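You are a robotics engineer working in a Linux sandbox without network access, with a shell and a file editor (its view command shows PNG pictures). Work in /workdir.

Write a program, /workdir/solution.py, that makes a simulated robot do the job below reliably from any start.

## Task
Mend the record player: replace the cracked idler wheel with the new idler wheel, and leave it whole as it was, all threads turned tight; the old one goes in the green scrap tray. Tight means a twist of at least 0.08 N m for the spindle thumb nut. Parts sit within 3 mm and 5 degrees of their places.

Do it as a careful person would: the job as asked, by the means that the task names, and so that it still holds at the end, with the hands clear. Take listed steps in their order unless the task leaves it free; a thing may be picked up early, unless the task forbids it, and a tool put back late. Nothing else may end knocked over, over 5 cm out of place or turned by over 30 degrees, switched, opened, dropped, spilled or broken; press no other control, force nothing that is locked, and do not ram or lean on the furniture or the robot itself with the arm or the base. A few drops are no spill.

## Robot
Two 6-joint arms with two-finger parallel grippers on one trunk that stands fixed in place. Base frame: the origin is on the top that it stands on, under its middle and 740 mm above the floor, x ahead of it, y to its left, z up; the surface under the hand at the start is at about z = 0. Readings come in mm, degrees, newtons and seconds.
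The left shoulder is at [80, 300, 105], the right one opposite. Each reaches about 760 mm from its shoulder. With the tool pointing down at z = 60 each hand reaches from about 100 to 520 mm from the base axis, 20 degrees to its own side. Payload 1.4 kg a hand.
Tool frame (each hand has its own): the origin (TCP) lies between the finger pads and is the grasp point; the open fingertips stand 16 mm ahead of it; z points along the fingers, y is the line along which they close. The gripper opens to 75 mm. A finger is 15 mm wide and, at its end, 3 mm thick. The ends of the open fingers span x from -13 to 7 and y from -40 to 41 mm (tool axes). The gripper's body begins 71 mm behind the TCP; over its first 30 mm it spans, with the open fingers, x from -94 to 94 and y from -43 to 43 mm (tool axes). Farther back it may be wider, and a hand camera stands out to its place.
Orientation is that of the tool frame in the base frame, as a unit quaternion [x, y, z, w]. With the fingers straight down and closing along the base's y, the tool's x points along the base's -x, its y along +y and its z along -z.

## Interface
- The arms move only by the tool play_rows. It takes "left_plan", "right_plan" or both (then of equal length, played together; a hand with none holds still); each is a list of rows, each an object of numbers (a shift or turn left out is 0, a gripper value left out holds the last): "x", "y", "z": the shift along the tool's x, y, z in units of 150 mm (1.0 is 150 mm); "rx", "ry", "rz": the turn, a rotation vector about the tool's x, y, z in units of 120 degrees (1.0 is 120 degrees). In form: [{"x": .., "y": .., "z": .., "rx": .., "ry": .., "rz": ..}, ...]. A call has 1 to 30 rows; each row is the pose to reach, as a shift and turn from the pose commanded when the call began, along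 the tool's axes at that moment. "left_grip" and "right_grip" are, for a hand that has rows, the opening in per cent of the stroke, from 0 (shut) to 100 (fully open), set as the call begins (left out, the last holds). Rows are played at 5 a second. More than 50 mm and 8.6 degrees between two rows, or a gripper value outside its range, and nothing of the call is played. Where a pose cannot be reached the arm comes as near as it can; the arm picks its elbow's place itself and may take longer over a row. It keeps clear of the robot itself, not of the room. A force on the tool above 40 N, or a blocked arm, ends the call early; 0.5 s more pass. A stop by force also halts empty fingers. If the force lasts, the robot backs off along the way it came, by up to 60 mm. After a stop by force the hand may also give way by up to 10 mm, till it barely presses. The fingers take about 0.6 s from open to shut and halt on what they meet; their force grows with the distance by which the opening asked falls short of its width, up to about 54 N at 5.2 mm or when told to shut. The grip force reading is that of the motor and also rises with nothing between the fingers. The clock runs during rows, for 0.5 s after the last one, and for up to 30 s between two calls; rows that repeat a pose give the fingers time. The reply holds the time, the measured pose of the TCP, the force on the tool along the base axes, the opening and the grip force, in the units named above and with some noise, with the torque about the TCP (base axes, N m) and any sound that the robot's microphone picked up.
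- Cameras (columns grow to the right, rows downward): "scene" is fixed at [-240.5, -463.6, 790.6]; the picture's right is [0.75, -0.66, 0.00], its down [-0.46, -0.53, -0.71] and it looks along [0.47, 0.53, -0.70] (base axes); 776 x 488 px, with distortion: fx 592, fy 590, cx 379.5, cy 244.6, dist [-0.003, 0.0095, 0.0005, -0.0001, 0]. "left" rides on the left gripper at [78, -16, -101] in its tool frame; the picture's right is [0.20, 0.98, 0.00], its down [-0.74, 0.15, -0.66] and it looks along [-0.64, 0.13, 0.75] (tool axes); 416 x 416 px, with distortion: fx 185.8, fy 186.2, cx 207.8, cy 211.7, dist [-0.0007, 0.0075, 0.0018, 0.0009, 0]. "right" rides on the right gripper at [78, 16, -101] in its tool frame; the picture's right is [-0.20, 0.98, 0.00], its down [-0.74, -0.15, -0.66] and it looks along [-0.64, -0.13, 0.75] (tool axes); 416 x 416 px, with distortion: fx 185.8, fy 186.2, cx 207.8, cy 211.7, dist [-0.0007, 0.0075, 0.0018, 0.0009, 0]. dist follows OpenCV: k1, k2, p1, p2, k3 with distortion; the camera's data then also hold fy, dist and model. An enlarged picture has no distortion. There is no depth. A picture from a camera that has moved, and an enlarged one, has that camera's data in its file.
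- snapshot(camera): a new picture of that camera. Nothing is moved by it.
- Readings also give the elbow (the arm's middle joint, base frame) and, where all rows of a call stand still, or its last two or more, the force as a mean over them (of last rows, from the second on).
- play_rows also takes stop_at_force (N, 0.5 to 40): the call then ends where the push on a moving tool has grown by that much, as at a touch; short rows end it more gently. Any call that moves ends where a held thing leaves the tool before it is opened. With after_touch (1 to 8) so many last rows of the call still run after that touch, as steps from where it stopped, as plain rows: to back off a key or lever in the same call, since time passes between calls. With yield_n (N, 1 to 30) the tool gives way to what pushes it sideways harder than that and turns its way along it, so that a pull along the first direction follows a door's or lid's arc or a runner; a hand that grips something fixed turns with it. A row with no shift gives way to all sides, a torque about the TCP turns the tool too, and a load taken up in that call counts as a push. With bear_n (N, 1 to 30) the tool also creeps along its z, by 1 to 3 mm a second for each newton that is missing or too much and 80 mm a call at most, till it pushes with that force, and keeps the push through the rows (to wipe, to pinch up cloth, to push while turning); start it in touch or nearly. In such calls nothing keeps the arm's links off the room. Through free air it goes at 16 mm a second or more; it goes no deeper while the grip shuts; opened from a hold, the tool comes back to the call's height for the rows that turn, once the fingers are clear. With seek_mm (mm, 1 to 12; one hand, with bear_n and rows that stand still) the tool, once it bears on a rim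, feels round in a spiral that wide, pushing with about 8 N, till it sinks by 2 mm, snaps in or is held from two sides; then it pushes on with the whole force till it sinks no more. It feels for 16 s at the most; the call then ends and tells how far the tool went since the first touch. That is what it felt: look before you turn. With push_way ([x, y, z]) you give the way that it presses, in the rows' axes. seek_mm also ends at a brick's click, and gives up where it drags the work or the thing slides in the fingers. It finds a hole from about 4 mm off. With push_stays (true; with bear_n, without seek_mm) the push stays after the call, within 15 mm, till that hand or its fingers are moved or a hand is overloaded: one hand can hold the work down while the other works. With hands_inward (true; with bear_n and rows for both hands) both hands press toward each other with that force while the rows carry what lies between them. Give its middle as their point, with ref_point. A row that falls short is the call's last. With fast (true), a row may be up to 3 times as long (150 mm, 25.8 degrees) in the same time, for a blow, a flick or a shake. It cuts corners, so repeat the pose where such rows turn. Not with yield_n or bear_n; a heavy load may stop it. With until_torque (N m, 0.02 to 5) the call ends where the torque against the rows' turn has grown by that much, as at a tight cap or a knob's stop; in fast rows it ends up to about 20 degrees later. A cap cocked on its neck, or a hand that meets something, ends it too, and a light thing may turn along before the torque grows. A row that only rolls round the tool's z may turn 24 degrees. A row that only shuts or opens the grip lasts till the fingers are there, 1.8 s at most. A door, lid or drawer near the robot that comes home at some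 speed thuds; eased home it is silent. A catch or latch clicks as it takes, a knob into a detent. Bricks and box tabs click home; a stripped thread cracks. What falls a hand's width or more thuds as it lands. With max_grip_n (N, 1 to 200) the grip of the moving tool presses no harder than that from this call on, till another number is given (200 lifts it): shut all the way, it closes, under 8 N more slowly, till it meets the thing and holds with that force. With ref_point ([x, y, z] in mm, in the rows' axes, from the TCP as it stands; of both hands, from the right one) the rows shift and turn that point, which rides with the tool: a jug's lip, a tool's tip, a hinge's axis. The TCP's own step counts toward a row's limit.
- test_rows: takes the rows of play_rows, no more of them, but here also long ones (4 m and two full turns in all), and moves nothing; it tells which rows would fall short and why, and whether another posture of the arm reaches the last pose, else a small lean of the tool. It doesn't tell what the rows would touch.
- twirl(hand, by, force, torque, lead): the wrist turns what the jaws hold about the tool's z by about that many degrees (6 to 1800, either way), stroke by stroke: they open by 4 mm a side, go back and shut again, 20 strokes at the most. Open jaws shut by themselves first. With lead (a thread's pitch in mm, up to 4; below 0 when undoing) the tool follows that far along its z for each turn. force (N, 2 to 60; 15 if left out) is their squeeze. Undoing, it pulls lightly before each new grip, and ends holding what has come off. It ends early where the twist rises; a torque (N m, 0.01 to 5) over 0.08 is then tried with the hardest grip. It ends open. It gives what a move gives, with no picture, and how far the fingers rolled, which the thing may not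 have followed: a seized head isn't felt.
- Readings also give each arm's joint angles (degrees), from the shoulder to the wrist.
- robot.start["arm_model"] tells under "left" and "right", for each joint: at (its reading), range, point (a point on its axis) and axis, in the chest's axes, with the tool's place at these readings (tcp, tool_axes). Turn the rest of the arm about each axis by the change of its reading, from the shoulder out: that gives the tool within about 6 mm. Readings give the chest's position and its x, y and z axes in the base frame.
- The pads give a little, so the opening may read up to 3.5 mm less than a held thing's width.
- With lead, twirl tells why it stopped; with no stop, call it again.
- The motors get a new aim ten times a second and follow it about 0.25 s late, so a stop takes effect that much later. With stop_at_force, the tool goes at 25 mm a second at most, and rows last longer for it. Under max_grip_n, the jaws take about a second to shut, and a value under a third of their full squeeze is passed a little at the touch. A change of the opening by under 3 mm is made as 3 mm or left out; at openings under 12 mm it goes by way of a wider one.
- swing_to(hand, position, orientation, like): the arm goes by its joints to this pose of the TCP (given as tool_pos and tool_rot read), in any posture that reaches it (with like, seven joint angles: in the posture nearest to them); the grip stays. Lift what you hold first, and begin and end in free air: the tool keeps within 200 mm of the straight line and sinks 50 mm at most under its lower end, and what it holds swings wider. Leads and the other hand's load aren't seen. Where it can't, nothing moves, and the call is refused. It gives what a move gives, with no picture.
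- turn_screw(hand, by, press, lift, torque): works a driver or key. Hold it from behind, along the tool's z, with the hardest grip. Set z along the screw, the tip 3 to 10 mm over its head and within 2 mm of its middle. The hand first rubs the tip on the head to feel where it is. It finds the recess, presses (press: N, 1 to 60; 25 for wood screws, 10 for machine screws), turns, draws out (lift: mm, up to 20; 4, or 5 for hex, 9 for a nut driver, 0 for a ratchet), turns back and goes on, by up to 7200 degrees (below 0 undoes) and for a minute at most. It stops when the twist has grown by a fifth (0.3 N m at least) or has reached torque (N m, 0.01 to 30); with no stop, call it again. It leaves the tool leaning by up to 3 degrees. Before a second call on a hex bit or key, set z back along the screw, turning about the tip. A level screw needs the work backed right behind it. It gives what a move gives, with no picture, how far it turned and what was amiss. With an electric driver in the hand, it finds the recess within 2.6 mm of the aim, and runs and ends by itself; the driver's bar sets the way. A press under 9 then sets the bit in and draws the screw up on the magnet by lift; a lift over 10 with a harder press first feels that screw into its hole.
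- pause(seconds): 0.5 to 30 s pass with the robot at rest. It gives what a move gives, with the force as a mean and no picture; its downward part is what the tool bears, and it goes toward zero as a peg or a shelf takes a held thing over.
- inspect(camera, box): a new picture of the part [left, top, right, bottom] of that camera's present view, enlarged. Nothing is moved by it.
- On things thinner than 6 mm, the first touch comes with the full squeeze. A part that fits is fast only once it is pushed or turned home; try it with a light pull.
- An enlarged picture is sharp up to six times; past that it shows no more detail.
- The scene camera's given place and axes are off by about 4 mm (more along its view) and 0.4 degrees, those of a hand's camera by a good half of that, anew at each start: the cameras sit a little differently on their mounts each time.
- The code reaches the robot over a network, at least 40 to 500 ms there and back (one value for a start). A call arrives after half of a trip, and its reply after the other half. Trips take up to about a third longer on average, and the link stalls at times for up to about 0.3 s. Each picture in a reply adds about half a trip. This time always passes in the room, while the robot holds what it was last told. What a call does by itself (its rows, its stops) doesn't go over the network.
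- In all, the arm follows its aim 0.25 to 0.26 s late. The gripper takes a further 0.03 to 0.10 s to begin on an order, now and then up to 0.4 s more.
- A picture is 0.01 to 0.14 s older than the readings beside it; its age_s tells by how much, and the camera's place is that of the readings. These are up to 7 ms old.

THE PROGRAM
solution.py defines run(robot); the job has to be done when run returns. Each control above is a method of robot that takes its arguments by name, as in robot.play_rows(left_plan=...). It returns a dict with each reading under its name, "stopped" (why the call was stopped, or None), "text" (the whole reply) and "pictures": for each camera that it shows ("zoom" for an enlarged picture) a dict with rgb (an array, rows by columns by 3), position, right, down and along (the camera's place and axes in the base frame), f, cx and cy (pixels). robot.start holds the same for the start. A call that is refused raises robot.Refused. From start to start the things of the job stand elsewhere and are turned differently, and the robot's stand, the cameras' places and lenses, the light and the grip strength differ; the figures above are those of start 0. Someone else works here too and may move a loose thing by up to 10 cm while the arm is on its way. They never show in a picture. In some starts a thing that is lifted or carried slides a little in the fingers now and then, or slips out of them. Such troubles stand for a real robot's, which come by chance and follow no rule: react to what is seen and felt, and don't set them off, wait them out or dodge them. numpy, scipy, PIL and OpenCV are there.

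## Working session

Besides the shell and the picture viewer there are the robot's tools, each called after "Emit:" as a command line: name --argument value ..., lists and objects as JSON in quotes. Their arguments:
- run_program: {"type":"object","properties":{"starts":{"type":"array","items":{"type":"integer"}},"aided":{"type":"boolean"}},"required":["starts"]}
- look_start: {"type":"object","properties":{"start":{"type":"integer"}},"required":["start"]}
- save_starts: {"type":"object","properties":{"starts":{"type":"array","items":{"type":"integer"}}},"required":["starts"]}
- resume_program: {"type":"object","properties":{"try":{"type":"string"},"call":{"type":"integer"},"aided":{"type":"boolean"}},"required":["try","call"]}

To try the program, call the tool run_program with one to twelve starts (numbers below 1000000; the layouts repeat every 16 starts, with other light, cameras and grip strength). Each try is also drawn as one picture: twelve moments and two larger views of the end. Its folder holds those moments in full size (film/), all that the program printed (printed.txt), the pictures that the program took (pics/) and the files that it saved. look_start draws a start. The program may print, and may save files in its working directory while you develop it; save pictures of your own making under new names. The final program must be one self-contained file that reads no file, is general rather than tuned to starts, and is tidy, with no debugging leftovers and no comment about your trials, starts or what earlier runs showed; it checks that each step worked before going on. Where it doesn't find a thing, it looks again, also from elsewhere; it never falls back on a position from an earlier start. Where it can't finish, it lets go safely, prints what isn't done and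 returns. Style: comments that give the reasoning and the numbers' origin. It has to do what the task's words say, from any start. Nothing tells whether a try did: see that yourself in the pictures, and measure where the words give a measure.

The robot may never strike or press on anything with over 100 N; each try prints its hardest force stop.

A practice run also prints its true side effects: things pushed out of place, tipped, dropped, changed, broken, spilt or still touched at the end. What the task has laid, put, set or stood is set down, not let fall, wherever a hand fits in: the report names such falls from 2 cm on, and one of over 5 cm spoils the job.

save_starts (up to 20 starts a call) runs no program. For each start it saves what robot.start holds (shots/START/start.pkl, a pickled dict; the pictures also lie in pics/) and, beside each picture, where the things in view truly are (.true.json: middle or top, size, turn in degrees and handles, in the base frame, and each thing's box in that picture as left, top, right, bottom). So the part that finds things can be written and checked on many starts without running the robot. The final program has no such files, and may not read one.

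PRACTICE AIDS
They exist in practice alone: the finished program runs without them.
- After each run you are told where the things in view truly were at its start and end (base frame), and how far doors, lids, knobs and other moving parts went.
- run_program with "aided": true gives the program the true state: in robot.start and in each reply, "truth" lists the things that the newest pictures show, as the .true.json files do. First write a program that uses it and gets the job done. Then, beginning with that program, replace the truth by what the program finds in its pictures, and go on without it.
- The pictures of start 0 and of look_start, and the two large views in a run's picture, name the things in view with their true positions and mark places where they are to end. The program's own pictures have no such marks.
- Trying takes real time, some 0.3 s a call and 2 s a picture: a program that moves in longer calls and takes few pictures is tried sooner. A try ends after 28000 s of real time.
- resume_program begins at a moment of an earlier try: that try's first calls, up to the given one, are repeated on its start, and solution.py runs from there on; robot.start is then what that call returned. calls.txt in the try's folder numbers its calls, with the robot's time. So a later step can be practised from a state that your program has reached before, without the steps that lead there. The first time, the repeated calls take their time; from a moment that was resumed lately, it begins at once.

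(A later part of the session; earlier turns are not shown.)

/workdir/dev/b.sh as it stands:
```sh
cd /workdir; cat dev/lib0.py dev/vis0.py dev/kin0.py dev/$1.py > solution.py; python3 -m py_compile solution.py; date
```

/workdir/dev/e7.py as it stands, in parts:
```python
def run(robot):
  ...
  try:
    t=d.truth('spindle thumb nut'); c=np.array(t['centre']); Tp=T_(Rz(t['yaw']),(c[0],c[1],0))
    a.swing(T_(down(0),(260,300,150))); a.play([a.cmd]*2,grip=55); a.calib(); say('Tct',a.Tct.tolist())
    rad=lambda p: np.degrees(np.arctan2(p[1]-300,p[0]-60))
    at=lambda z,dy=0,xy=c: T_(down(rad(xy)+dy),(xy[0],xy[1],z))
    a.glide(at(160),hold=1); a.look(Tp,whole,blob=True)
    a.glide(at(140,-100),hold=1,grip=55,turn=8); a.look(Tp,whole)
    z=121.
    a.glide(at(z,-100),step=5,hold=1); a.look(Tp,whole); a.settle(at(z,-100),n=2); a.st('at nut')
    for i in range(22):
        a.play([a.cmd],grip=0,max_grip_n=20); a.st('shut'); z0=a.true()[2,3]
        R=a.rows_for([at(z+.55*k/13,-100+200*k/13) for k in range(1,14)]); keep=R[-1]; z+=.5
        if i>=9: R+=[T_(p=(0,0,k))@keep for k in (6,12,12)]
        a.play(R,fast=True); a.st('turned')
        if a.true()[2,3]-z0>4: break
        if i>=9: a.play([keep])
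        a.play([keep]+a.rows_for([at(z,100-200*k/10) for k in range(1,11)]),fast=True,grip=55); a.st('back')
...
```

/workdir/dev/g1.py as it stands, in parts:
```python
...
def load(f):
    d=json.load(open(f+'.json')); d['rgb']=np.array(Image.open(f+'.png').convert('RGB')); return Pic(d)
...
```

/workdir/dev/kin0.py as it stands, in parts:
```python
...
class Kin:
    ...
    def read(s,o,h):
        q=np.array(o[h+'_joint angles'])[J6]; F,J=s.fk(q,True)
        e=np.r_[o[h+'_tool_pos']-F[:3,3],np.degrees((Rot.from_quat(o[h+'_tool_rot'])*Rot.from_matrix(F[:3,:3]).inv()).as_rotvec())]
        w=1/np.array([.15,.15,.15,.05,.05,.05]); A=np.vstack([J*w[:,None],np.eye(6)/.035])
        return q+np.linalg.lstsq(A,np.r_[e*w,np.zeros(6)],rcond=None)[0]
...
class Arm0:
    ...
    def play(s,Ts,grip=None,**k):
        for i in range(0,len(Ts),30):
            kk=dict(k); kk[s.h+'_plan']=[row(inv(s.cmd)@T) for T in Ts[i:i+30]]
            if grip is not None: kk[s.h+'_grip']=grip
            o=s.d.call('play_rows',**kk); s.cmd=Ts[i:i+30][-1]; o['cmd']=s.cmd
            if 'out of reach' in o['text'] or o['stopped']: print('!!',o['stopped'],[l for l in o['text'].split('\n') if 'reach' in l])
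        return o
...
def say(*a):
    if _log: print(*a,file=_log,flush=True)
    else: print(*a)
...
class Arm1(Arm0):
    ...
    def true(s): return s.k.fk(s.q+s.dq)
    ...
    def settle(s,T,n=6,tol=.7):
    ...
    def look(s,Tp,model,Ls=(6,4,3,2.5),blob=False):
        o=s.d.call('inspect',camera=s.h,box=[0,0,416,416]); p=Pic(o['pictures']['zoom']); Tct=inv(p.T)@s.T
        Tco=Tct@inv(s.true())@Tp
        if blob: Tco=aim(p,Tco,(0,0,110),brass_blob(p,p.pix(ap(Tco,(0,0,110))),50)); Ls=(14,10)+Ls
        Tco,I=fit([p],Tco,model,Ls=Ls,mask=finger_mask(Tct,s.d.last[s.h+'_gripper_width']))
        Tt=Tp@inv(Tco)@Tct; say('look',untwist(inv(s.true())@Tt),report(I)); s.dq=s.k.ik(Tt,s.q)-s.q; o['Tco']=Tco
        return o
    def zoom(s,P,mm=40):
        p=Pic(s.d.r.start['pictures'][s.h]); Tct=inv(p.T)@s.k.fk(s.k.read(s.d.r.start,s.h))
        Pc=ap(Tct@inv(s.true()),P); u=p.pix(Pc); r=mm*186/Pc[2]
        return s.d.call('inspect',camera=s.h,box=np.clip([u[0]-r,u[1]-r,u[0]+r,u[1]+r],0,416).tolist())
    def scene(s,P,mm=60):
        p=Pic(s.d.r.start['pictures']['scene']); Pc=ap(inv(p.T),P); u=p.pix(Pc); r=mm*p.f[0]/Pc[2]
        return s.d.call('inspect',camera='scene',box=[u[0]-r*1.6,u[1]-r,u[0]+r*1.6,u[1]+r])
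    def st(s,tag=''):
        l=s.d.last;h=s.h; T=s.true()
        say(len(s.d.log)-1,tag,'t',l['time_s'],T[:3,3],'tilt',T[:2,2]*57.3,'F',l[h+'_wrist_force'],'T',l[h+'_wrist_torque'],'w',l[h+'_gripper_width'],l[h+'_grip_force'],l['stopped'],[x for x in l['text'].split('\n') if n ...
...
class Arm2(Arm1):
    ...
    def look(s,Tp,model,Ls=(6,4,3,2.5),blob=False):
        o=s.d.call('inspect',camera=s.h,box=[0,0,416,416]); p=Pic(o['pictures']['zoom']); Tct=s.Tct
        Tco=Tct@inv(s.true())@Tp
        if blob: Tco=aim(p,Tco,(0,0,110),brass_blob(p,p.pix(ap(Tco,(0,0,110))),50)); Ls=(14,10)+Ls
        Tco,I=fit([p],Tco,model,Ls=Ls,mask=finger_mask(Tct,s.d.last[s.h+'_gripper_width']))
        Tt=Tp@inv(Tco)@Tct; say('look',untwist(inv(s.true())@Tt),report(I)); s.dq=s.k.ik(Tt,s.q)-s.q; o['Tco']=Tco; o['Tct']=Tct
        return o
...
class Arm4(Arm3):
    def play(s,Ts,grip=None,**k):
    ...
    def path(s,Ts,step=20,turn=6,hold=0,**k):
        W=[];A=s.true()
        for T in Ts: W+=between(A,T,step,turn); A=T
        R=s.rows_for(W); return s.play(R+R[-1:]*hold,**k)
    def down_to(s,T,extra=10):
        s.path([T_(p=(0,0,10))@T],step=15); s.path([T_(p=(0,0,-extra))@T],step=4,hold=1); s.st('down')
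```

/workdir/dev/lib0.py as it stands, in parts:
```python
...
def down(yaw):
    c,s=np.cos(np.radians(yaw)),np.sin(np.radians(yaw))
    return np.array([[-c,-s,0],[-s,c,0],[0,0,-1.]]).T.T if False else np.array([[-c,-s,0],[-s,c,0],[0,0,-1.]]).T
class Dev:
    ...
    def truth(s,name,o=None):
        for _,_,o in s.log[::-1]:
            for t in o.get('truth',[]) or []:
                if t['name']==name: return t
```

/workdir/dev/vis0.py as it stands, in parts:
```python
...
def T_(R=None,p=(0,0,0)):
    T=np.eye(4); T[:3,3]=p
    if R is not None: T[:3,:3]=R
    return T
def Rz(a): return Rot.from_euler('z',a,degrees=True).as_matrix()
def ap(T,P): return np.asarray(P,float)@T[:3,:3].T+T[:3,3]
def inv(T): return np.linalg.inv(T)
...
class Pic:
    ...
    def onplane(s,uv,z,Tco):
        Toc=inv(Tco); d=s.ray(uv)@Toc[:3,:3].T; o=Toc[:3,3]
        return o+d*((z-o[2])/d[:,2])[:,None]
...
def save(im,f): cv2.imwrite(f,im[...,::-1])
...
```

```bash
cd /workdir && cut -c1-330 runs/009_start0/log.txt
```

```text
mount [-4.26 -2.47  1.41  0.09  0.02 -0.1 ] 0:16/16 +0.06~0.15 1:48/48 -0.05~0.29 2:32/32 +0.04~0.02 3:28/28 -0.01~0.07 4:6/6 -0.14~0.04
Tct [[0.20143185581726036, 0.9795016475534116, -0.0013152574527291723, -3.0399356185206186], [-0.7391247679696468, 0.15111760351659947, -0.6563977812890717, -4.765852244203456], [-0.6427439496687859, 0.13319156259895854, 0.7544138272968074, 131.66905235617477], [0.0, 0.0, 0.0, 1.0]]
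look [-3.23 -2.31 -1.27 -3.24 -1.05 -1.92] 0:61/61 +0.02~0.04 1:21/21 -0.07~0.14 2:38/38 +0.02~0.03 4:99/100 -0.01~0.12 5:27/30 +0.04~0.05 6:19/19 -0.23~0.06 7:23/24 -0.06~0.09
look [-0.97 -0.04  0.53 -0.08  0.59  0.12] 0:38/38 -0.00~0.11 1:68/68 +0.12~0.11 2:53/53 +0.10~0.10 4:93/93 -0.15~0.16 5:23/30 +0.19~0.23 6:17/17 -0.57~0.16 7:24/24 -0.21~0.11
look [-0.86 -0.13 -0.05 -0.11 -0.11  0.04] 0:33/33 +0.04~0.07 1:68/68 +0.11~0.12 2:51/51 +0.12~0.09 4:88/88 -0.20~0.19 5:24/30 +0.33~0.39 6:10/10 -0.10~0.18 7:24/24 -0.16~0.11
   settle [-1.66  1.67 -0.67  0.17 -0.03  0.14] dq [-0.33 -0.48  0.66 -0.35  0.03 -0.19]
   settle [-0.37  0.61  2.43  0.3  -0.41 -0.03] dq [ 0.16 -0.43 -0.03  0.15  0.41  0.13]
11 at nut t 14.3 [264.85  98.41 119.95] tilt [-0.16  0.16] F [2.0, -2.0, 0.5] T [-0.08, -0.01, -0.04] w 40.9 0.1 None []
12 shut t 15.6 [264.78  98.42 119.86] tilt [-0.14  0.15] F [2.9, -2.3, 1.0] T [-0.01, 0.01, -0.08] w 36.5 16.5 None []
!! stopped in row 3 (left hand): the held thing left the tool; the commanded pose is now the measured one []
13 turned t 18.2 [265.71  99.8  120.98] tilt [-0.24  0.76] F [-0.6, 0.0, -0.9] T [0.04, 0.0, -0.06] w 24.1 16.6 stopped in row 3 (left hand): the held thing left the tool; the commanded pose is now the measured one ['stopped in row 3 (left hand): the held thing left the tool; the commanded pose is now the measured one']
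```

```bash
cd /workdir && python3 - <<'EOF'
s=open('dev/e7.py').read()
s=s.replace("z=121.\n","z=122.5\n").replace("a.settle(at(z,-100),n=2); a.st('at nut')","a.settle(at(z,-100),n=3); a.st('at nut')").replace("z+=.5\n","z+=.4\n")
open('dev/e7.py','w').write(s)
EOF
sh dev/b.sh e7
```

```text
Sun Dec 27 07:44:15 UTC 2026
```

Emit:
run_program --starts '[0]' --aided true

```text
start 0: the program ran to its end; ended at 158 s after 73 calls; force stops 0; side effects: none; picture: runs/010_start0/film.png
truly, at the start (base frame, mm): portable record player middle [259.0, 67.0, 56.0], turned -96.0 degrees; new idler wheel middle [135.0, -215.0, 5.0], turned -92.0 degrees; turntable platter middle [266.0, 98.0, 82.0], turned -96.0 degrees; spindle thumb nut middle [266.0, 98.0, 108.0], turned -96.0 degrees; scrap top [263.0, -175.0, 4.0], turned -90.0 degrees; tent card middle [428.0, -400.0, 25.0], turned -90.0 degrees; green scrap tray middle [263.0, -175.0, 11.0], turned -90.0 degrees; finished oil lamp middle [448.0, -520.0, 111.0], turned -120.0 degrees; shade ring middle [208.0, -390.0, 5.0], turned -70.0 degrees; leaflet middle [521.0, 51.0, 133.0], turned -92.0 degrees
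truly, at the end (base frame, mm): portable record player middle [259.0, 67.0, 56.0], turned -96.0 degrees; new idler wheel middle [135.0, -215.0, 5.0], turned -92.0 degrees; turntable platter middle [232.0, 353.0, 20.0], turned -37.0 degrees; idler clip middle [225.0, 65.0, 77.0], turned -96.0 degrees; spindle thumb nut middle [362.0, 375.0, 6.0], turned -126.0 degrees; cracked idler wheel middle [225.0, 65.0, 66.0], turned -96.0 degrees; scrap top [263.0, -175.0, 4.0], turned -90.0 degrees; tent card middle [428.0, -400.0, 25.0], turned -90.0 degrees; green scrap tray middle [263.0, -175.0, 11.0], turned -90.0 degrees; finished oil lamp middle [448.0, -520.0, 111.0], turned -120.0 degrees; shade ring middle [208.0, -390.0, 5.0], turned -70.0 degrees; leaflet middle [521.0, 51.0, 133.0], turned -92.0 degrees
```

```bash
cd /workdir && tail -n 28 runs/010_start0/log.txt | cut -c1-260; tail -n 1 runs/010_start0/log.txt | tr '}' '\n' | grep -i -E "idler|clip"; ls runs/010_start0/pics | grep png
```

```text
35 turned t 84.8 [267.83  97.31 125.27] tilt [ 0.27 -0.18] F [2.4, -1.3, 1.5] T [-0.12, -0.07, -0.07] w 22.7 15.6 None []
36 back t 88.0 [262.75 100.24 126.69] tilt [-0.19 -0.23] F [2.3, -1.5, 1.7] T [0.05, 0.01, 0.01] w 41.6 0.0 None []
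37 shut t 90.1 [265.14  97.32 125.91] tilt [-0.02 -0.39] F [1.9, -1.9, 1.0] T [0.04, 0.07, 0.04] w 24.1 16.1 None []
38 turned t 93.5 [267.    96.47 124.73] tilt [ 0.36 -0.37] F [2.4, -2.1, -0.7] T [-0.14, -0.05, -0.02] w 24.1 16.4 None []
39 back t 96.6 [264.33 100.5  126.34] tilt [0.16 0.09] F [3.3, -2.5, 1.2] T [0.04, 0.03, 0.03] w 41.2 0.1 None []
40 shut t 99.0 [265.61  97.35 125.59] tilt [0.2  0.07] F [1.4, -2.9, 1.0] T [0.0, 0.03, 0.04] w 22.9 16.6 None []
41 turned t 103.1 [265.76  96.76 125.05] tilt [-0.71  0.01] F [-2.5, -0.5, -8.1] T [-0.09, -0.04, -0.06] w 22.9 16.7 None []
43 back t 107.1 [264.28  99.6  128.81] tilt [ 0.28 -0.18] F [2.8, -1.9, 2.1] T [0.0, 0.08, -0.01] w 40.7 0.1 None []
44 shut t 109.3 [265.88  97.65 127.07] tilt [0.21 0.03] F [3.0, -1.6, 1.9] T [-0.02, 0.06, 0.01] w 24.1 16.5 None []
45 turned t 113.2 [264.27  97.45 133.18] tilt [-0.64 -0.51] F [-0.9, 0.2, -3.3] T [-0.04, -0.03, -0.03] w 24.1 16.8 None []
46 lifted t 116.8 [264.98  96.73 151.3 ] tilt [0.17 0.09] F [-2.9, 3.7, -3.1] T [-0.01, -0.01, 0.04] w 24.1 17.0 None []
{'name': 'spindle thumb nut', 'centre': [269.0, 99.0, 139.0], 'size': [25.0, 25.0, 11.0], 'yaw': 177.0, 'tilt': 2, 'foot_top_z': [133.0, 144.0]}
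50 down t 125.0 [367.88 369.    17.03] tilt [-0.38 -0.2 ] F [2.1, 2.2, 8.4] T [0.03, 0.01, -0.01] w 24.1 16.4 None []
{'name': 'spindle thumb nut', 'centre': [362.0, 375.0, 6.0], 'size': [25.0, 25.0, 11.0], 'yaw': -126.0, 'tilt': 0, 'foot_top_z': [0.0, 11.0]}
look [-0.18  3.21  0.34  0.59  0.11 -0.4 ] 0:64/64 -0.01~0.05 1:28/29 +0.04~0.14 2:44/44 +0.02~0.07 4:98/98 -0.02~0.14 5:26/30 +0.06~0.05 6:19/19 -0.06~0.11
look [ 0.12  0.04  0.48 -0.05  0.19  0.08] 0:64/64 -0.01~0.05 1:21/22 +0.24~0.28 2:37/37 +0.05~0.06 4:85/88 -0.04~0.13 5:29/30 +0.12~0.05 6:15/15 -0.00~0.22
   settle [-0.07  0.17 -1.62 -0.04  0.13 -0.2 ] dq [ 0.04 -0.12  0.49 -0.51 -0.04 -0.16]
   settle [-0.41  0.56  0.19 -0.06  0.03  0.09] dq [ 0.05 -0.12  0.1  -0.01 -0.06  0.15]
60 hub t 138.1 [266.55  98.65 106.23] tilt [0.04 0.17] F [3.1, -3.5, 2.0] T [0.03, -0.01, -0.01] w 37.2 42.3 None []
61 up1 t 140.3 [265.95  98.98 132.78] tilt [-0.18  0.25] F [-1.9, 0.6, -5.6] T [-0.04, 0.01, -0.01] w 37.2 42.6 None []
{'name': 'turntable platter', 'centre': [266.0, 98.0, 108.0], 'size': [157.0, 157.0, 40.0], 'yaw': -96.0, 'tilt': 0, 'foot_top_z': [88.0, 129.0]}
63 up2 t 143.1 [267.71  94.82 163.22] tilt [-0.   -0.35] F [-2.7, 3.3, -6.2] T [0.03, -0.05, -0.01] w 37.2 42.6 None []
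{'name': 'turntable platter', 'centre': [269.0, 94.0, 139.0], 'size': [157.0, 157.0, 40.0], 'yaw': -96.0, 'tilt': 1, 'foot_top_z': [118.0, 160.0]}
65 over t 147.0 [242.01 348.02 165.69] tilt [-0.42  0.59] F [-2.5, -0.7, -5.4] T [0.01, -0.02, 0.05] w 37.2 41.6 None []
68 down t 151.5 [237.95 344.36  42.36] tilt [-0.71 -0.23] F [1.6, -1.2, 10.8] T [0.56, 0.28, -0.19] w 37.2 42.1 None []
{'name': 'turntable platter', 'centre': [235.0, 344.0, 20.0], 'size': [157.0, 157.0, 40.0], 'yaw': -37.0, 'tilt': 0, 'foot_top_z': [0.0, 40.0]}
look [-0.25  0.32 -1.23  0.36  0.08 -0.05] 0:64/64 -0.00~0.04 1:57/58 -0.01~0.04 2:56/56 -0.00~0.02
[{'name': 'portable record player', 'centre': [259.0, 67.0, 56.0], 'size': [250.0, 200.0, 112.0], 'yaw': -96.0, 'tilt': 0, 'foot_top_z': [0.0, 112.0]}, {'name': 'new idler wheel', 'centre': [135.0, -215.0, 5.0], 'size': [40.0, 40.0, 10.0], 'yaw': -92.0, 'tilt'
, {'name': 'new idler wheel', 'centre': [135.0, -215.0, 5.0], 'size': [40.0, 40.0, 10.0], 'yaw': -92.0, 'tilt': 0, 'foot_top_z': [0.0, 10.0]
, {'name': 'idler clip', 'centre': [225.0, 65.0, 77.0], 'size': [14.0, 14.0, 10.0], 'yaw': -96.0, 'tilt': 0, 'foot_top_z': [72.0, 82.0]
, {'name': 'cracked idler wheel', 'centre': [225.0, 65.0, 66.0], 'size': [40.0, 40.0, 10.0], 'yaw': -96.0, 'tilt': 0, 'foot_top_z': [61.0, 71.0]
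000_left.png
000_right.png
000_scene.png
003_zoom.png
006_zoom.png
008_zoom.png
011_zoom.png
066_zoom.png
071_zoom.png
075_zoom.png
076_zoom.png
078_zoom.png
084_zoom.png
086_zoom.png
088_zoom.png
094_zoom.png
096_zoom.png
097_scene.png
```

View /workdir/runs/010_start0/film.png

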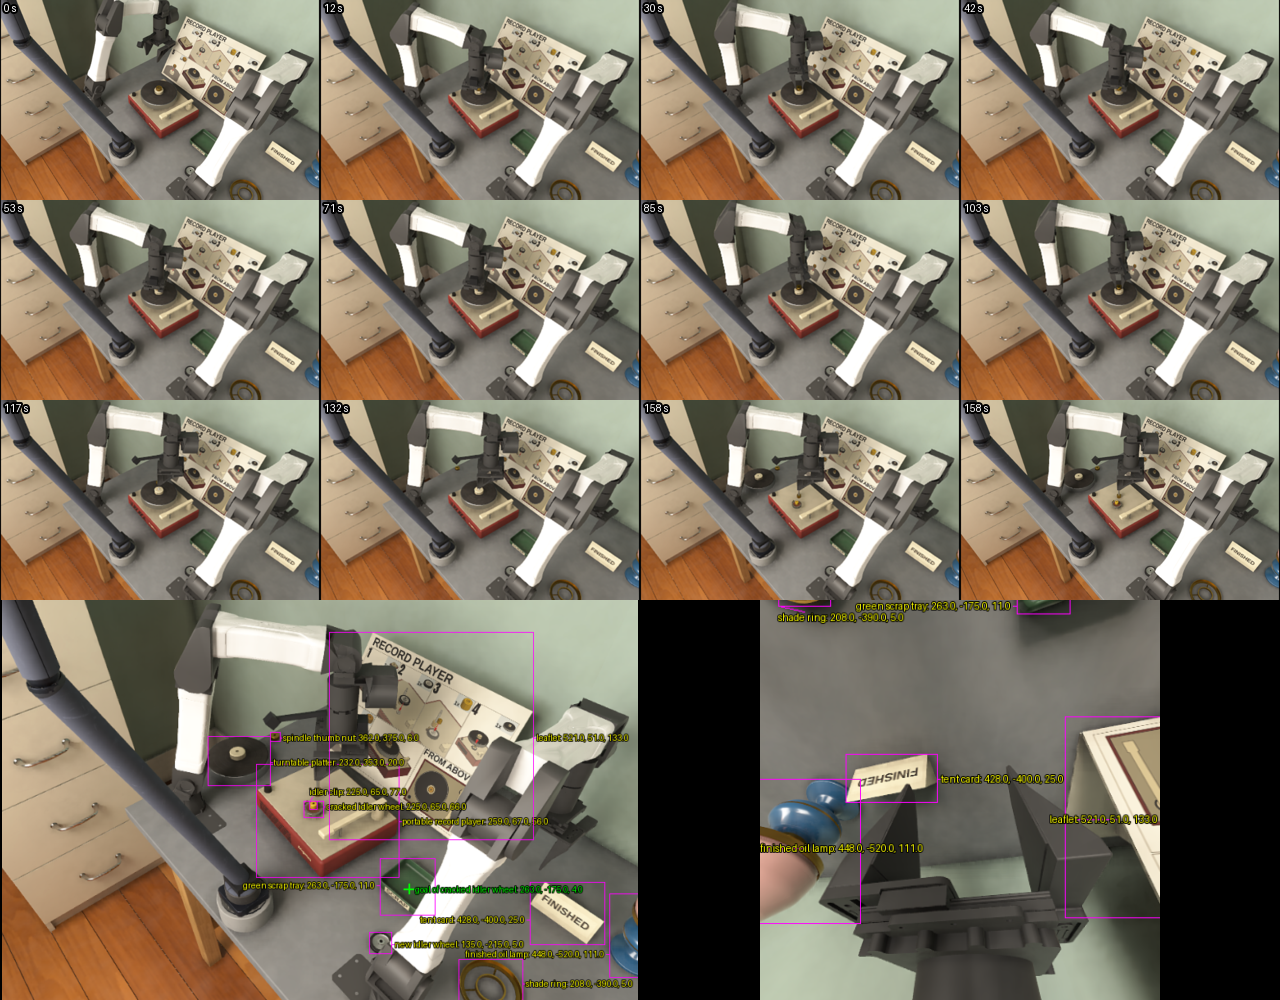

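```bash
cd /workdir && p=runs/010_start0/pics; python3 dev/mont.py m.png 3 $p/094_zoom.png $p/096_zoom.png $p/076_zoom.png $p/084_zoom.png $p/086_zoom.png $p/088_zoom.png; python3 -c "
from PIL import Image
import glob
for f in sorted(glob.glob('runs/010_start0/pics/*zoom.png')): print(f,Image.open(f).size)"; cat dev/mont.py
```

```text
runs/010_start0/pics/003_zoom.png (416, 416)
runs/010_start0/pics/006_zoom.png (416, 416)
runs/010_start0/pics/008_zoom.png (416, 416)
runs/010_start0/pics/011_zoom.png (416, 416)
runs/010_start0/pics/066_zoom.png (416, 416)
runs/010_start0/pics/071_zoom.png (416, 416)
runs/010_start0/pics/075_zoom.png (416, 416)
runs/010_start0/pics/076_zoom.png (416, 416)
runs/010_start0/pics/078_zoom.png (416, 416)
runs/010_start0/pics/084_zoom.png (776, 487)
runs/010_start0/pics/086_zoom.png (776, 487)
runs/010_start0/pics/088_zoom.png (776, 487)
runs/010_start0/pics/094_zoom.png (416, 416)
runs/010_start0/pics/096_zoom.png (416, 416)
import sys
from PIL import Image, ImageDraw
out=sys.argv[1]; cols=int(sys.argv[2]); fs=sys.argv[3:]
ims=[Image.open(f).convert('RGB') for f in fs]
w=max(i.width for i in ims); h=max(i.height for i in ims)
M=Image.new('RGB',(w*cols,h*((len(ims)+cols-1)//cols)))
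for k,(i,f) in enumerate(zip(ims,fs)):
    ImageDraw.Draw(i).text((3,3),f.split('/')[-1],fill=(255,255,0))
    M.paste(i,((k%cols)*w,(k//cols)*h))
if M.width>1700: M=M.resize((1700,M.height*1700//M.width),Image.LANCZOS)
M.save(out)
```

View /workdir/m.png

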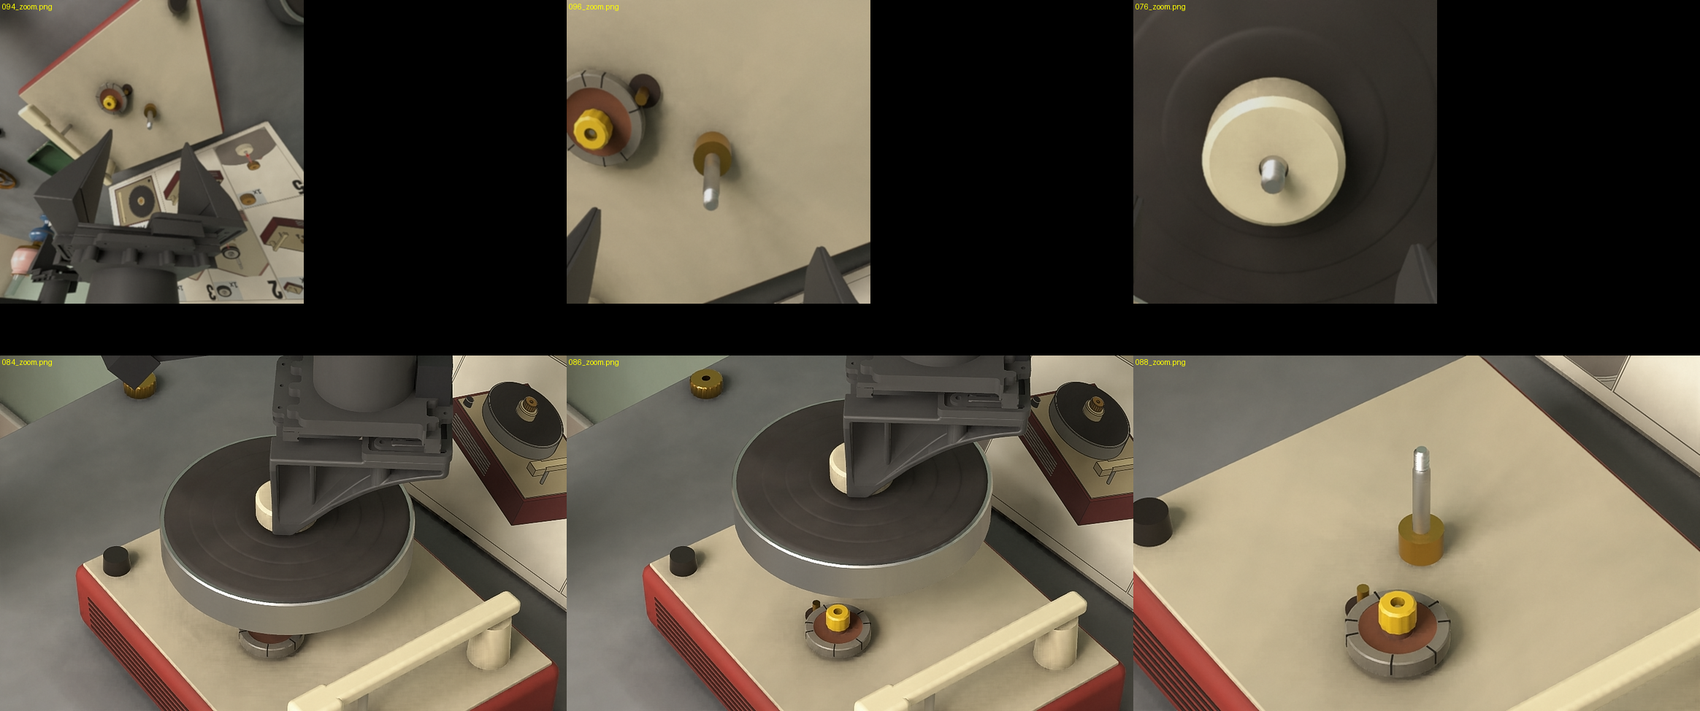

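```bash
cd /workdir
python3 - <<'EOF'
import sys; sys.path.insert(0,'dev')
exec(open('dev/vis0.py').read())
import pickle
np.set_printoptions(precision=1,suppress=True,linewidth=200)
L=pickle.load(open('runs/010_start0/log.pkl','rb'))
for i,(n,k,o) in enumerate(L):
    if i>=46: print(i,n,{a:b for a,b in k.items() if 'plan' not in a}, o.get('left_tool_pos'), o.get('left_gripper_width'))
p=Pic(L[0][2]['pictures']['scene'])
print(p.onplane([(152,254),(300,168),(400,488)],0,inv(p.T)))
z=[o['pictures']['zoom'] for n,k,o in L if n=='inspect']
p=Pic(z[9]); print(p.onplane([(0,113),(200,15)],0,inv(p.T)))
a=cv2.resize(z[-1]['rgb'][60:330,0:270],None,fx=3,fy=3,interpolation=cv2.INTER_CUBIC)
b=cv2.resize(z[11]['rgb'][100:460,250:480],(518,810),interpolation=cv2.INTER_CUBIC)
save(np.hstack([a,b]),'m.png')
EOF
```

```text
46 play_rows {} [266.1, 102.1, 150.7] 24.1
47 inspect {'camera': 'left', 'box': [155.84682915017692, 138.08829878369954, 264.44707830898165, 246.68854794250433]} None None
48 play_rows {} [359.9, 373.8, 52.2] 24.1
49 play_rows {} [362.2, 374.3, 29.8] 24.1
50 play_rows {} [363.4, 373.7, 16.2] 24.1
51 inspect {'camera': 'left', 'box': [153.03800166882792, 143.28766084929765, 263.0777988453656, 253.3274580258353]} None None
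52 play_rows {'left_grip': 80} [366.0, 360.9, 17.9] 59.8
53 play_rows {} [266.9, 101.9, 151.1] 60.3
54 inspect {'camera': 'left', 'box': [0, 0, 416, 416]} None None
55 inspect {'camera': 'left', 'box': [161.81294196152172, 120.34997977661439, 251.2648106539322, 209.80184846902486]} None None
56 play_rows {} [262.7, 101.5, 118.5] 60.3
57 inspect {'camera': 'left', 'box': [0, 0, 416, 416]} None None
58 play_rows {} [265.0, 101.1, 108.7] 60.3
59 play_rows {} [265.6, 101.2, 106.9] 60.3
60 play_rows {'max_grip_n': 45, 'left_grip': 0} [265.3, 101.7, 106.4] 37.2
61 play_rows {} [264.7, 102.0, 133.0] 37.2
62 inspect {'camera': 'scene', 'box': [np.float64(282.5520900176777), np.float64(156.53573524144696), np.float64(486.19965685115784), np.float64(283.81546451237205)]} None None
63 play_rows {} [266.4, 97.9, 163.3] 37.2
64 inspect {'camera': 'scene', 'box': [np.float64(282.5520900176777), np.float64(156.53573524144696), np.float64(486.19965685115784), np.float64(283.81546451237205)]} None None
65 play_rows {} [239.5, 345.9, 165.9] 37.2
66 inspect {'camera': 'scene', 'box': [np.float64(320.78069047995984), np.float64(193.01982786831127), np.float64(447.75491580354173), np.float64(272.3787186955499)]} None None
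67 play_rows {} [233.8, 341.5, 51.8] 37.2
68 play_rows {} [235.3, 341.9, 42.8] 37.2
69 play_rows {'left_grip': 100} [237.1, 336.1, 44.5] 74.5
70 play_rows {} [266.7, 100.2, 149.8] 75.0
71 inspect {'camera': 'left', 'box': [0, 0, 416, 416]} None None
72 inspect {'camera': 'left', 'box': [138.7709830854721, 81.38001850746853, 277.36436447975524, 219.9733999017517]} None None
73 snapshot {'camera': 'scene'} None None
[[ -48.6  395.9    0. ]
 [ 313.8  427.4    0. ]
 [   0.4 -232.4    0. ]]
[[249.7 402.6  -0. ]
 [388.7 400.2   0. ]]
```

View /workdir/m.png

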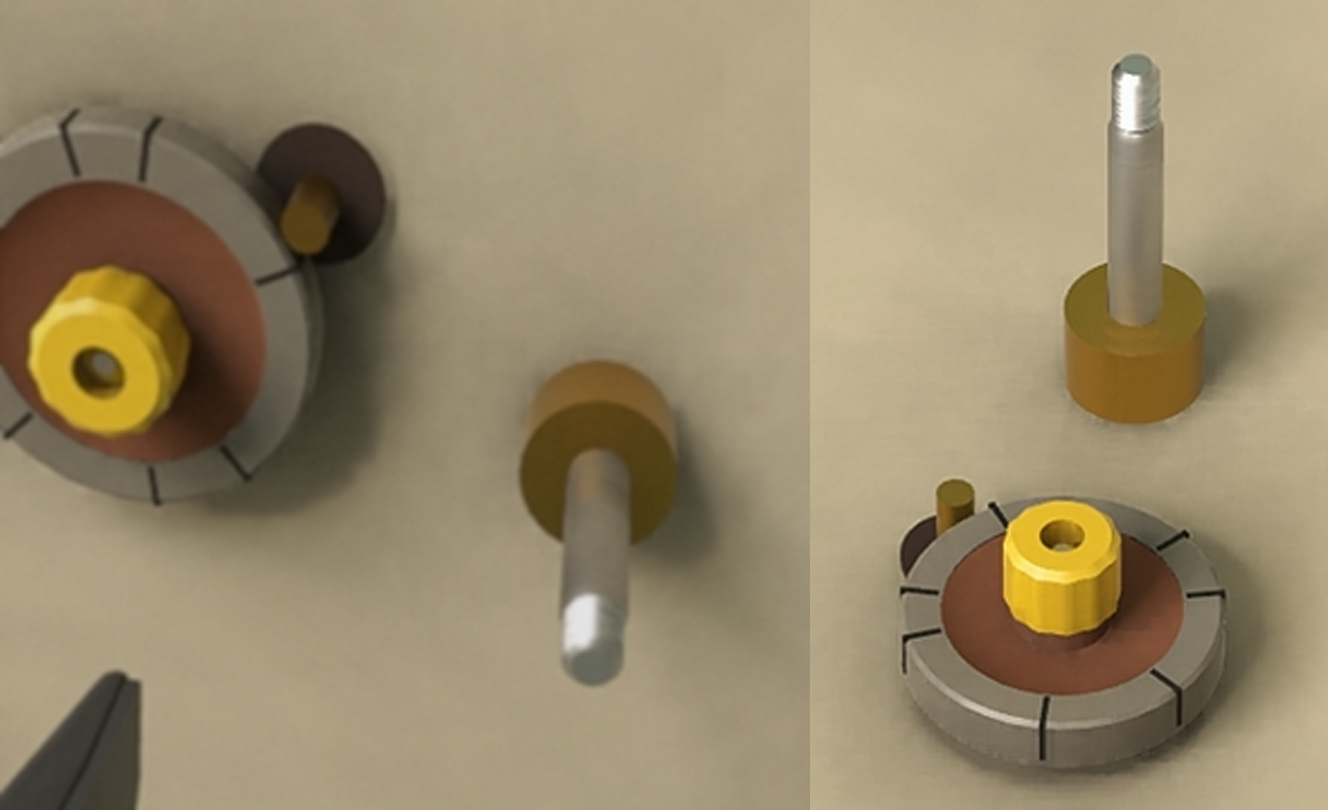

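```bash
cd /workdir && cat >> dev/kin0.py <<'EOF'
def resume(robot,run,call,h='left',cls=None):
    L=pickle.load(open('/workdir/runs/%s/log.pkl'%run,'rb'))
    class Rb:
        start=L[0][2]
        def __getattr__(s,n): return getattr(robot,n)
    d=Dev(Rb()); d.log=L[:call+1]; a=(cls or Arm4)(d,h)
    for n,k,o in d.log:
        if 'left_tool_pos' in o: d.last=o
        if h+'_plan' in k: a.cmd=o['cmd']; a.dq=o['dq']
        if 'Tct' in o and k.get('camera')==h: a.Tct=o['Tct']
    return d,a
EOF
cat > dev/e8.py <<'EOF'
def run(robot):
  d,a=resume(robot,'010_start0',73)
  try:
    t=d.log[0][2]['truth']; t=[x for x in t if x['name']=='spindle thumb nut'][0]; c=np.array(t['centre']); Tp=T_(Rz(t['yaw']),(c[0],c[1],0))
    rad=lambda p: np.degrees(np.arctan2(p[1]-300,p[0]-60))
    at=lambda z,dy=0,xy=c: T_(down(rad(xy)+dy),(xy[0],xy[1],z))
    K=ap(Tp,(37.1,-37.3,0)); a.look(Tp,bare)
    Z=lambda z,mm=30,K=K: a.zoom([K[0],K[1],z],mm)
    a.path([at(150,0,K),at(120,0,K)],hold=1,grip=45); a.look(Tp,bare); Z(72)
    a.path([at(105,0,K)],hold=1,step=6); a.look(Tp,bare); a.settle(at(105,0,K),n=2); Z(72); 
    a.path([at(91,0,K)],hold=1,step=4); a.look(Tp,bare); a.settle(at(91,0,K),n=3); Z(72)
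    a.play([a.cmd],grip=0,max_grip_n=200); a.st('shut'); a.look(Tp,bare); Z(75,20); z0=a.true()[2,3]
    for i in range(12):
        a.play([T_(p=(0,0,k))@a.cmd for k in (2,4,4)]); a.st('pull')
        if a.true()[2,3]-z0>8: break
    a.path([at(125,0,K)],hold=1,step=6); a.look(Tp,bare); Z(110,20); Z(72); say(d.truth('idler clip'))
    Q=ap(Tp,(-45,-55,0)); a.path([at(125,0,Q)]); a.down_to(at(76.5,0,Q),6); a.look(Tp,bare); say(d.truth('idler clip'))
    a.settle(at(76.5,0,Q),n=1); a.play([a.cmd],grip=45); a.st('open'); a.path([at(125,0,Q),at(120,0,K)],grip=None,hold=1); say(d.truth('idler clip'))
    a.play([a.cmd],grip=75); a.look(Tp,bare); Z(72); a.scene([K[0],K[1],70],35)
  finally: d.save()
EOF
sh dev/b.sh e8
```

```text
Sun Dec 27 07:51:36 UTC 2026
```

Emit:
resume_program --try "010_start0" --call 73 --aided true

```text
start 0: the program ran to its end; ended at 194 s after 37 calls; force stops 0; side effects: none; picture: runs/011_start0/film.png
truly, at the start (base frame, mm): portable record player middle [259.0, 67.0, 56.0], turned -96.0 degrees; new idler wheel middle [135.0, -215.0, 5.0], turned -92.0 degrees; turntable platter middle [266.0, 98.0, 82.0], turned -96.0 degrees; spindle thumb nut middle [266.0, 98.0, 108.0], turned -96.0 degrees; scrap top [263.0, -175.0, 4.0], turned -90.0 degrees; tent card middle [428.0, -400.0, 25.0], turned -90.0 degrees; green scrap tray middle [263.0, -175.0, 11.0], turned -90.0 degrees; finished oil lamp middle [448.0, -520.0, 111.0], turned -120.0 degrees; shade ring middle [208.0, -390.0, 5.0], turned -70.0 degrees; leaflet middle [521.0, 51.0, 133.0], turned -92.0 degrees
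truly, at the end (base frame, mm): portable record player middle [259.0, 67.0, 56.0], turned -96.0 degrees; new idler wheel middle [135.0, -215.0, 5.0], turned -92.0 degrees; turntable platter middle [232.0, 353.0, 20.0], turned -37.0 degrees; idler clip middle [215.0, 151.0, 63.0], turned -85.0 degrees; spindle thumb nut middle [362.0, 375.0, 6.0], turned -126.0 degrees; cracked idler wheel middle [225.0, 65.0, 66.0], turned -96.0 degrees; scrap top [263.0, -175.0, 4.0], turned -90.0 degrees; tent card middle [428.0, -400.0, 25.0], turned -90.0 degrees; green scrap tray middle [263.0, -175.0, 11.0], turned -90.0 degrees; finished oil lamp middle [448.0, -520.0, 111.0], turned -120.0 degrees; shade ring middle [208.0, -390.0, 5.0], turned -70.0 degrees; leaflet middle [521.0, 51.0, 133.0], turned -92.0 degrees
```

```bash
cd /workdir && cut -c1-220 runs/011_start0/log.txt; head -3 runs/011_start0/calls.txt; cat > dev/zm.py <<'EOF'
import sys,pickle,numpy as np,cv2
L=pickle.load(open('runs/%s/log.pkl'%sys.argv[1],'rb')); cols=int(sys.argv[2]); ims=[]
idx=[int(x) for x in sys.argv[3:]] if not sys.argv[3].startswith('z') else [i for i,(n,k,o) in enumerate(L) if i>=int(sys.argv[3][1:]) and n=='inspect' and list(k['box'])!=[0,0,416,416]]
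for i in idx:
    im=list(L[i][2]['pictures'].values())[-1]['rgb']; h,w=im.shape[:2]
    if w!=h: im=cv2.resize(im[:,(w-h)//2:(w-h)//2+h],(416,416),interpolation=cv2.INTER_AREA)
    im=im.copy(); cv2.putText(im,str(i),(4,16),0,.5,(255,255,0)); ims.append(im)
while len(ims)%cols: ims.append(ims[0]*0)
cv2.imwrite('m.png',np.vstack([np.hstack(ims[i:i+cols]) for i in range(0,len(ims),cols)])[...,::-1])
EOF
python3 dev/zm.py 011_start0 4 z74
```

```text
look [-0.24  0.32 -1.32  0.36  0.13 -0.02] 0:64/64 -0.00~0.05 1:57/58 -0.00~0.04 2:56/56 -0.00~0.02
look [-1.59 -1.58  2.01 -0.67  0.47 -0.03] 0:69/69 -0.01~0.05 1:28/31 +0.01~0.02 2:55/55 -0.00~0.01 3:2/2 -0.00~0.01
look [ 1.24 -0.3  -0.59  0.04 -0.43  0.28] 0:69/69 +0.00~0.04 1:20/29 -0.06~0.16 2:54/55 -0.01~0.02 3:2/2 -0.69~0.01
   settle [ 1.98 -1.44  0.44  0.2  -0.11  0.3 ] dq [-0.19  0.53 -0.74  0.32  0.2   0.11]
   settle [ 0.91 -0.69 -0.57 -0.13 -0.21  0.12] dq [-0.2   0.4  -0.33  0.14 -0.13 -0.08]
look [ 1.06  2.18  0.56 -0.01  0.02 -0.33] 0:66/66 -0.01~0.04 1:27/27 -0.00~0.10 2:53/54 -0.00~0.02 3:2/2 +0.00~0.02
   settle [ 0.02  1.25  0.73  0.16 -0.16  0.05] dq [ 0.29  0.14 -0.31  0.34  0.16  0.34]
   settle [-0.72  0.87  0.78  0.02  0.06 -0.16] dq [ 0.18 -0.24  0.11  0.07  0.02  0.02]
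   settle [-0.52 -0.57  0.4  -0.03 -0.01  0.06] dq [-0.12 -0.11  0.05  0.08 -0.03 -0.07]
89 shut t 172.8 [226.31  65.34  90.54] tilt [0.08 0.06] F [1.8, -3.4, -0.2] T [0.04, 0.03, -0.03] w 12.6 53.8 None []
look [-0.97 -2.07  0.27  0.17 -0.18  0.41] 0:66/66 +0.00~0.07 1:33/33 +0.02~0.15 2:52/53 -0.00~0.03 3:2/2 -0.05~0.03
92 pull t 174.8 [224.91  63.92  90.54] tilt [-0.03 -0.05] F [0.6, -2.2, -3.5] T [0.01, 0.02, -0.05] w 12.6 54.2 None []
93 pull t 176.1 [224.69  64.33  94.07] tilt [-0.03 -0.03] F [0.6, -0.4, -2.3] T [-0.09, -0.01, -0.06] w 12.6 53.8 None ['heard: pop']
94 pull t 177.4 [224.45  65.18  96.93] tilt [-0.17  0.16] F [-0.6, -0.9, -2.4] T [-0.02, -0.04, -0.03] w 12.6 54.4 None []
95 pull t 178.8 [222.34  68.19 101.58] tilt [-0.75  0.96] F [0.3, 0.2, -1.9] T [-0.06, 0.01, -0.01] w 12.6 54.2 None []
look [-1.33 -1.03 -0.35 -0.31  0.81 -0.16] 0:68/68 -0.00~0.04 1:37/37 -0.03~0.05 2:55/55 +0.01~0.02 3:2/2 +0.25~0.02
{'name': 'idler clip', 'centre': [224.0, 66.0, 111.0], 'size': [14.0, 14.0, 10.0], 'yaw': -96.0, 'tilt': 0, 'foot_top_z': [106.0, 116.0]}
102 down t 186.2 [213.54 149.24  76.85] tilt [-0.54  0.21] F [1.3, -3.1, 12.3] T [0.15, -0.02, 0.07] w 12.6 53.8 None []
look [ 3.93  0.46  1.79  0.64 -1.27  0.22] 0:80/80 -0.00~0.05 2:36/36 +0.01~0.05 3:19/19 -0.01~0.03
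{'name': 'idler clip', 'centre': [210.0, 153.0, 63.0], 'size': [14.0, 14.0, 10.0], 'yaw': -85.0, 'tilt': 0, 'foot_top_z': [58.0, 68.0]}
   settle [ 6.23 -0.75  1.41  0.86 -0.73  0.06] dq [ 0.39  1.99 -2.12  0.85  0.87  0.45]
105 open t 188.7 [215.42 149.61  76.91] tilt [-0.23  0.21] F [-2.5, 2.3, -1.0] T [-0.03, -0.02, -0.02] w 33.6 0.0 None []
{'name': 'idler clip', 'centre': [215.0, 151.0, 63.0], 'size': [14.0, 14.0, 10.0], 'yaw': -85.0, 'tilt': 0, 'foot_top_z': [58.0, 68.0]}
look [-3.23  0.85  0.38 -0.5   0.58 -0.5 ] 0:66/66 +0.00~0.06 1:34/35 +0.03~0.11 2:54/54 -0.00~0.04 3:2/2 -0.07~0.02
1 1.2 s swing_to
2 2.5 s play_rows
3 2.7 s inspect
```

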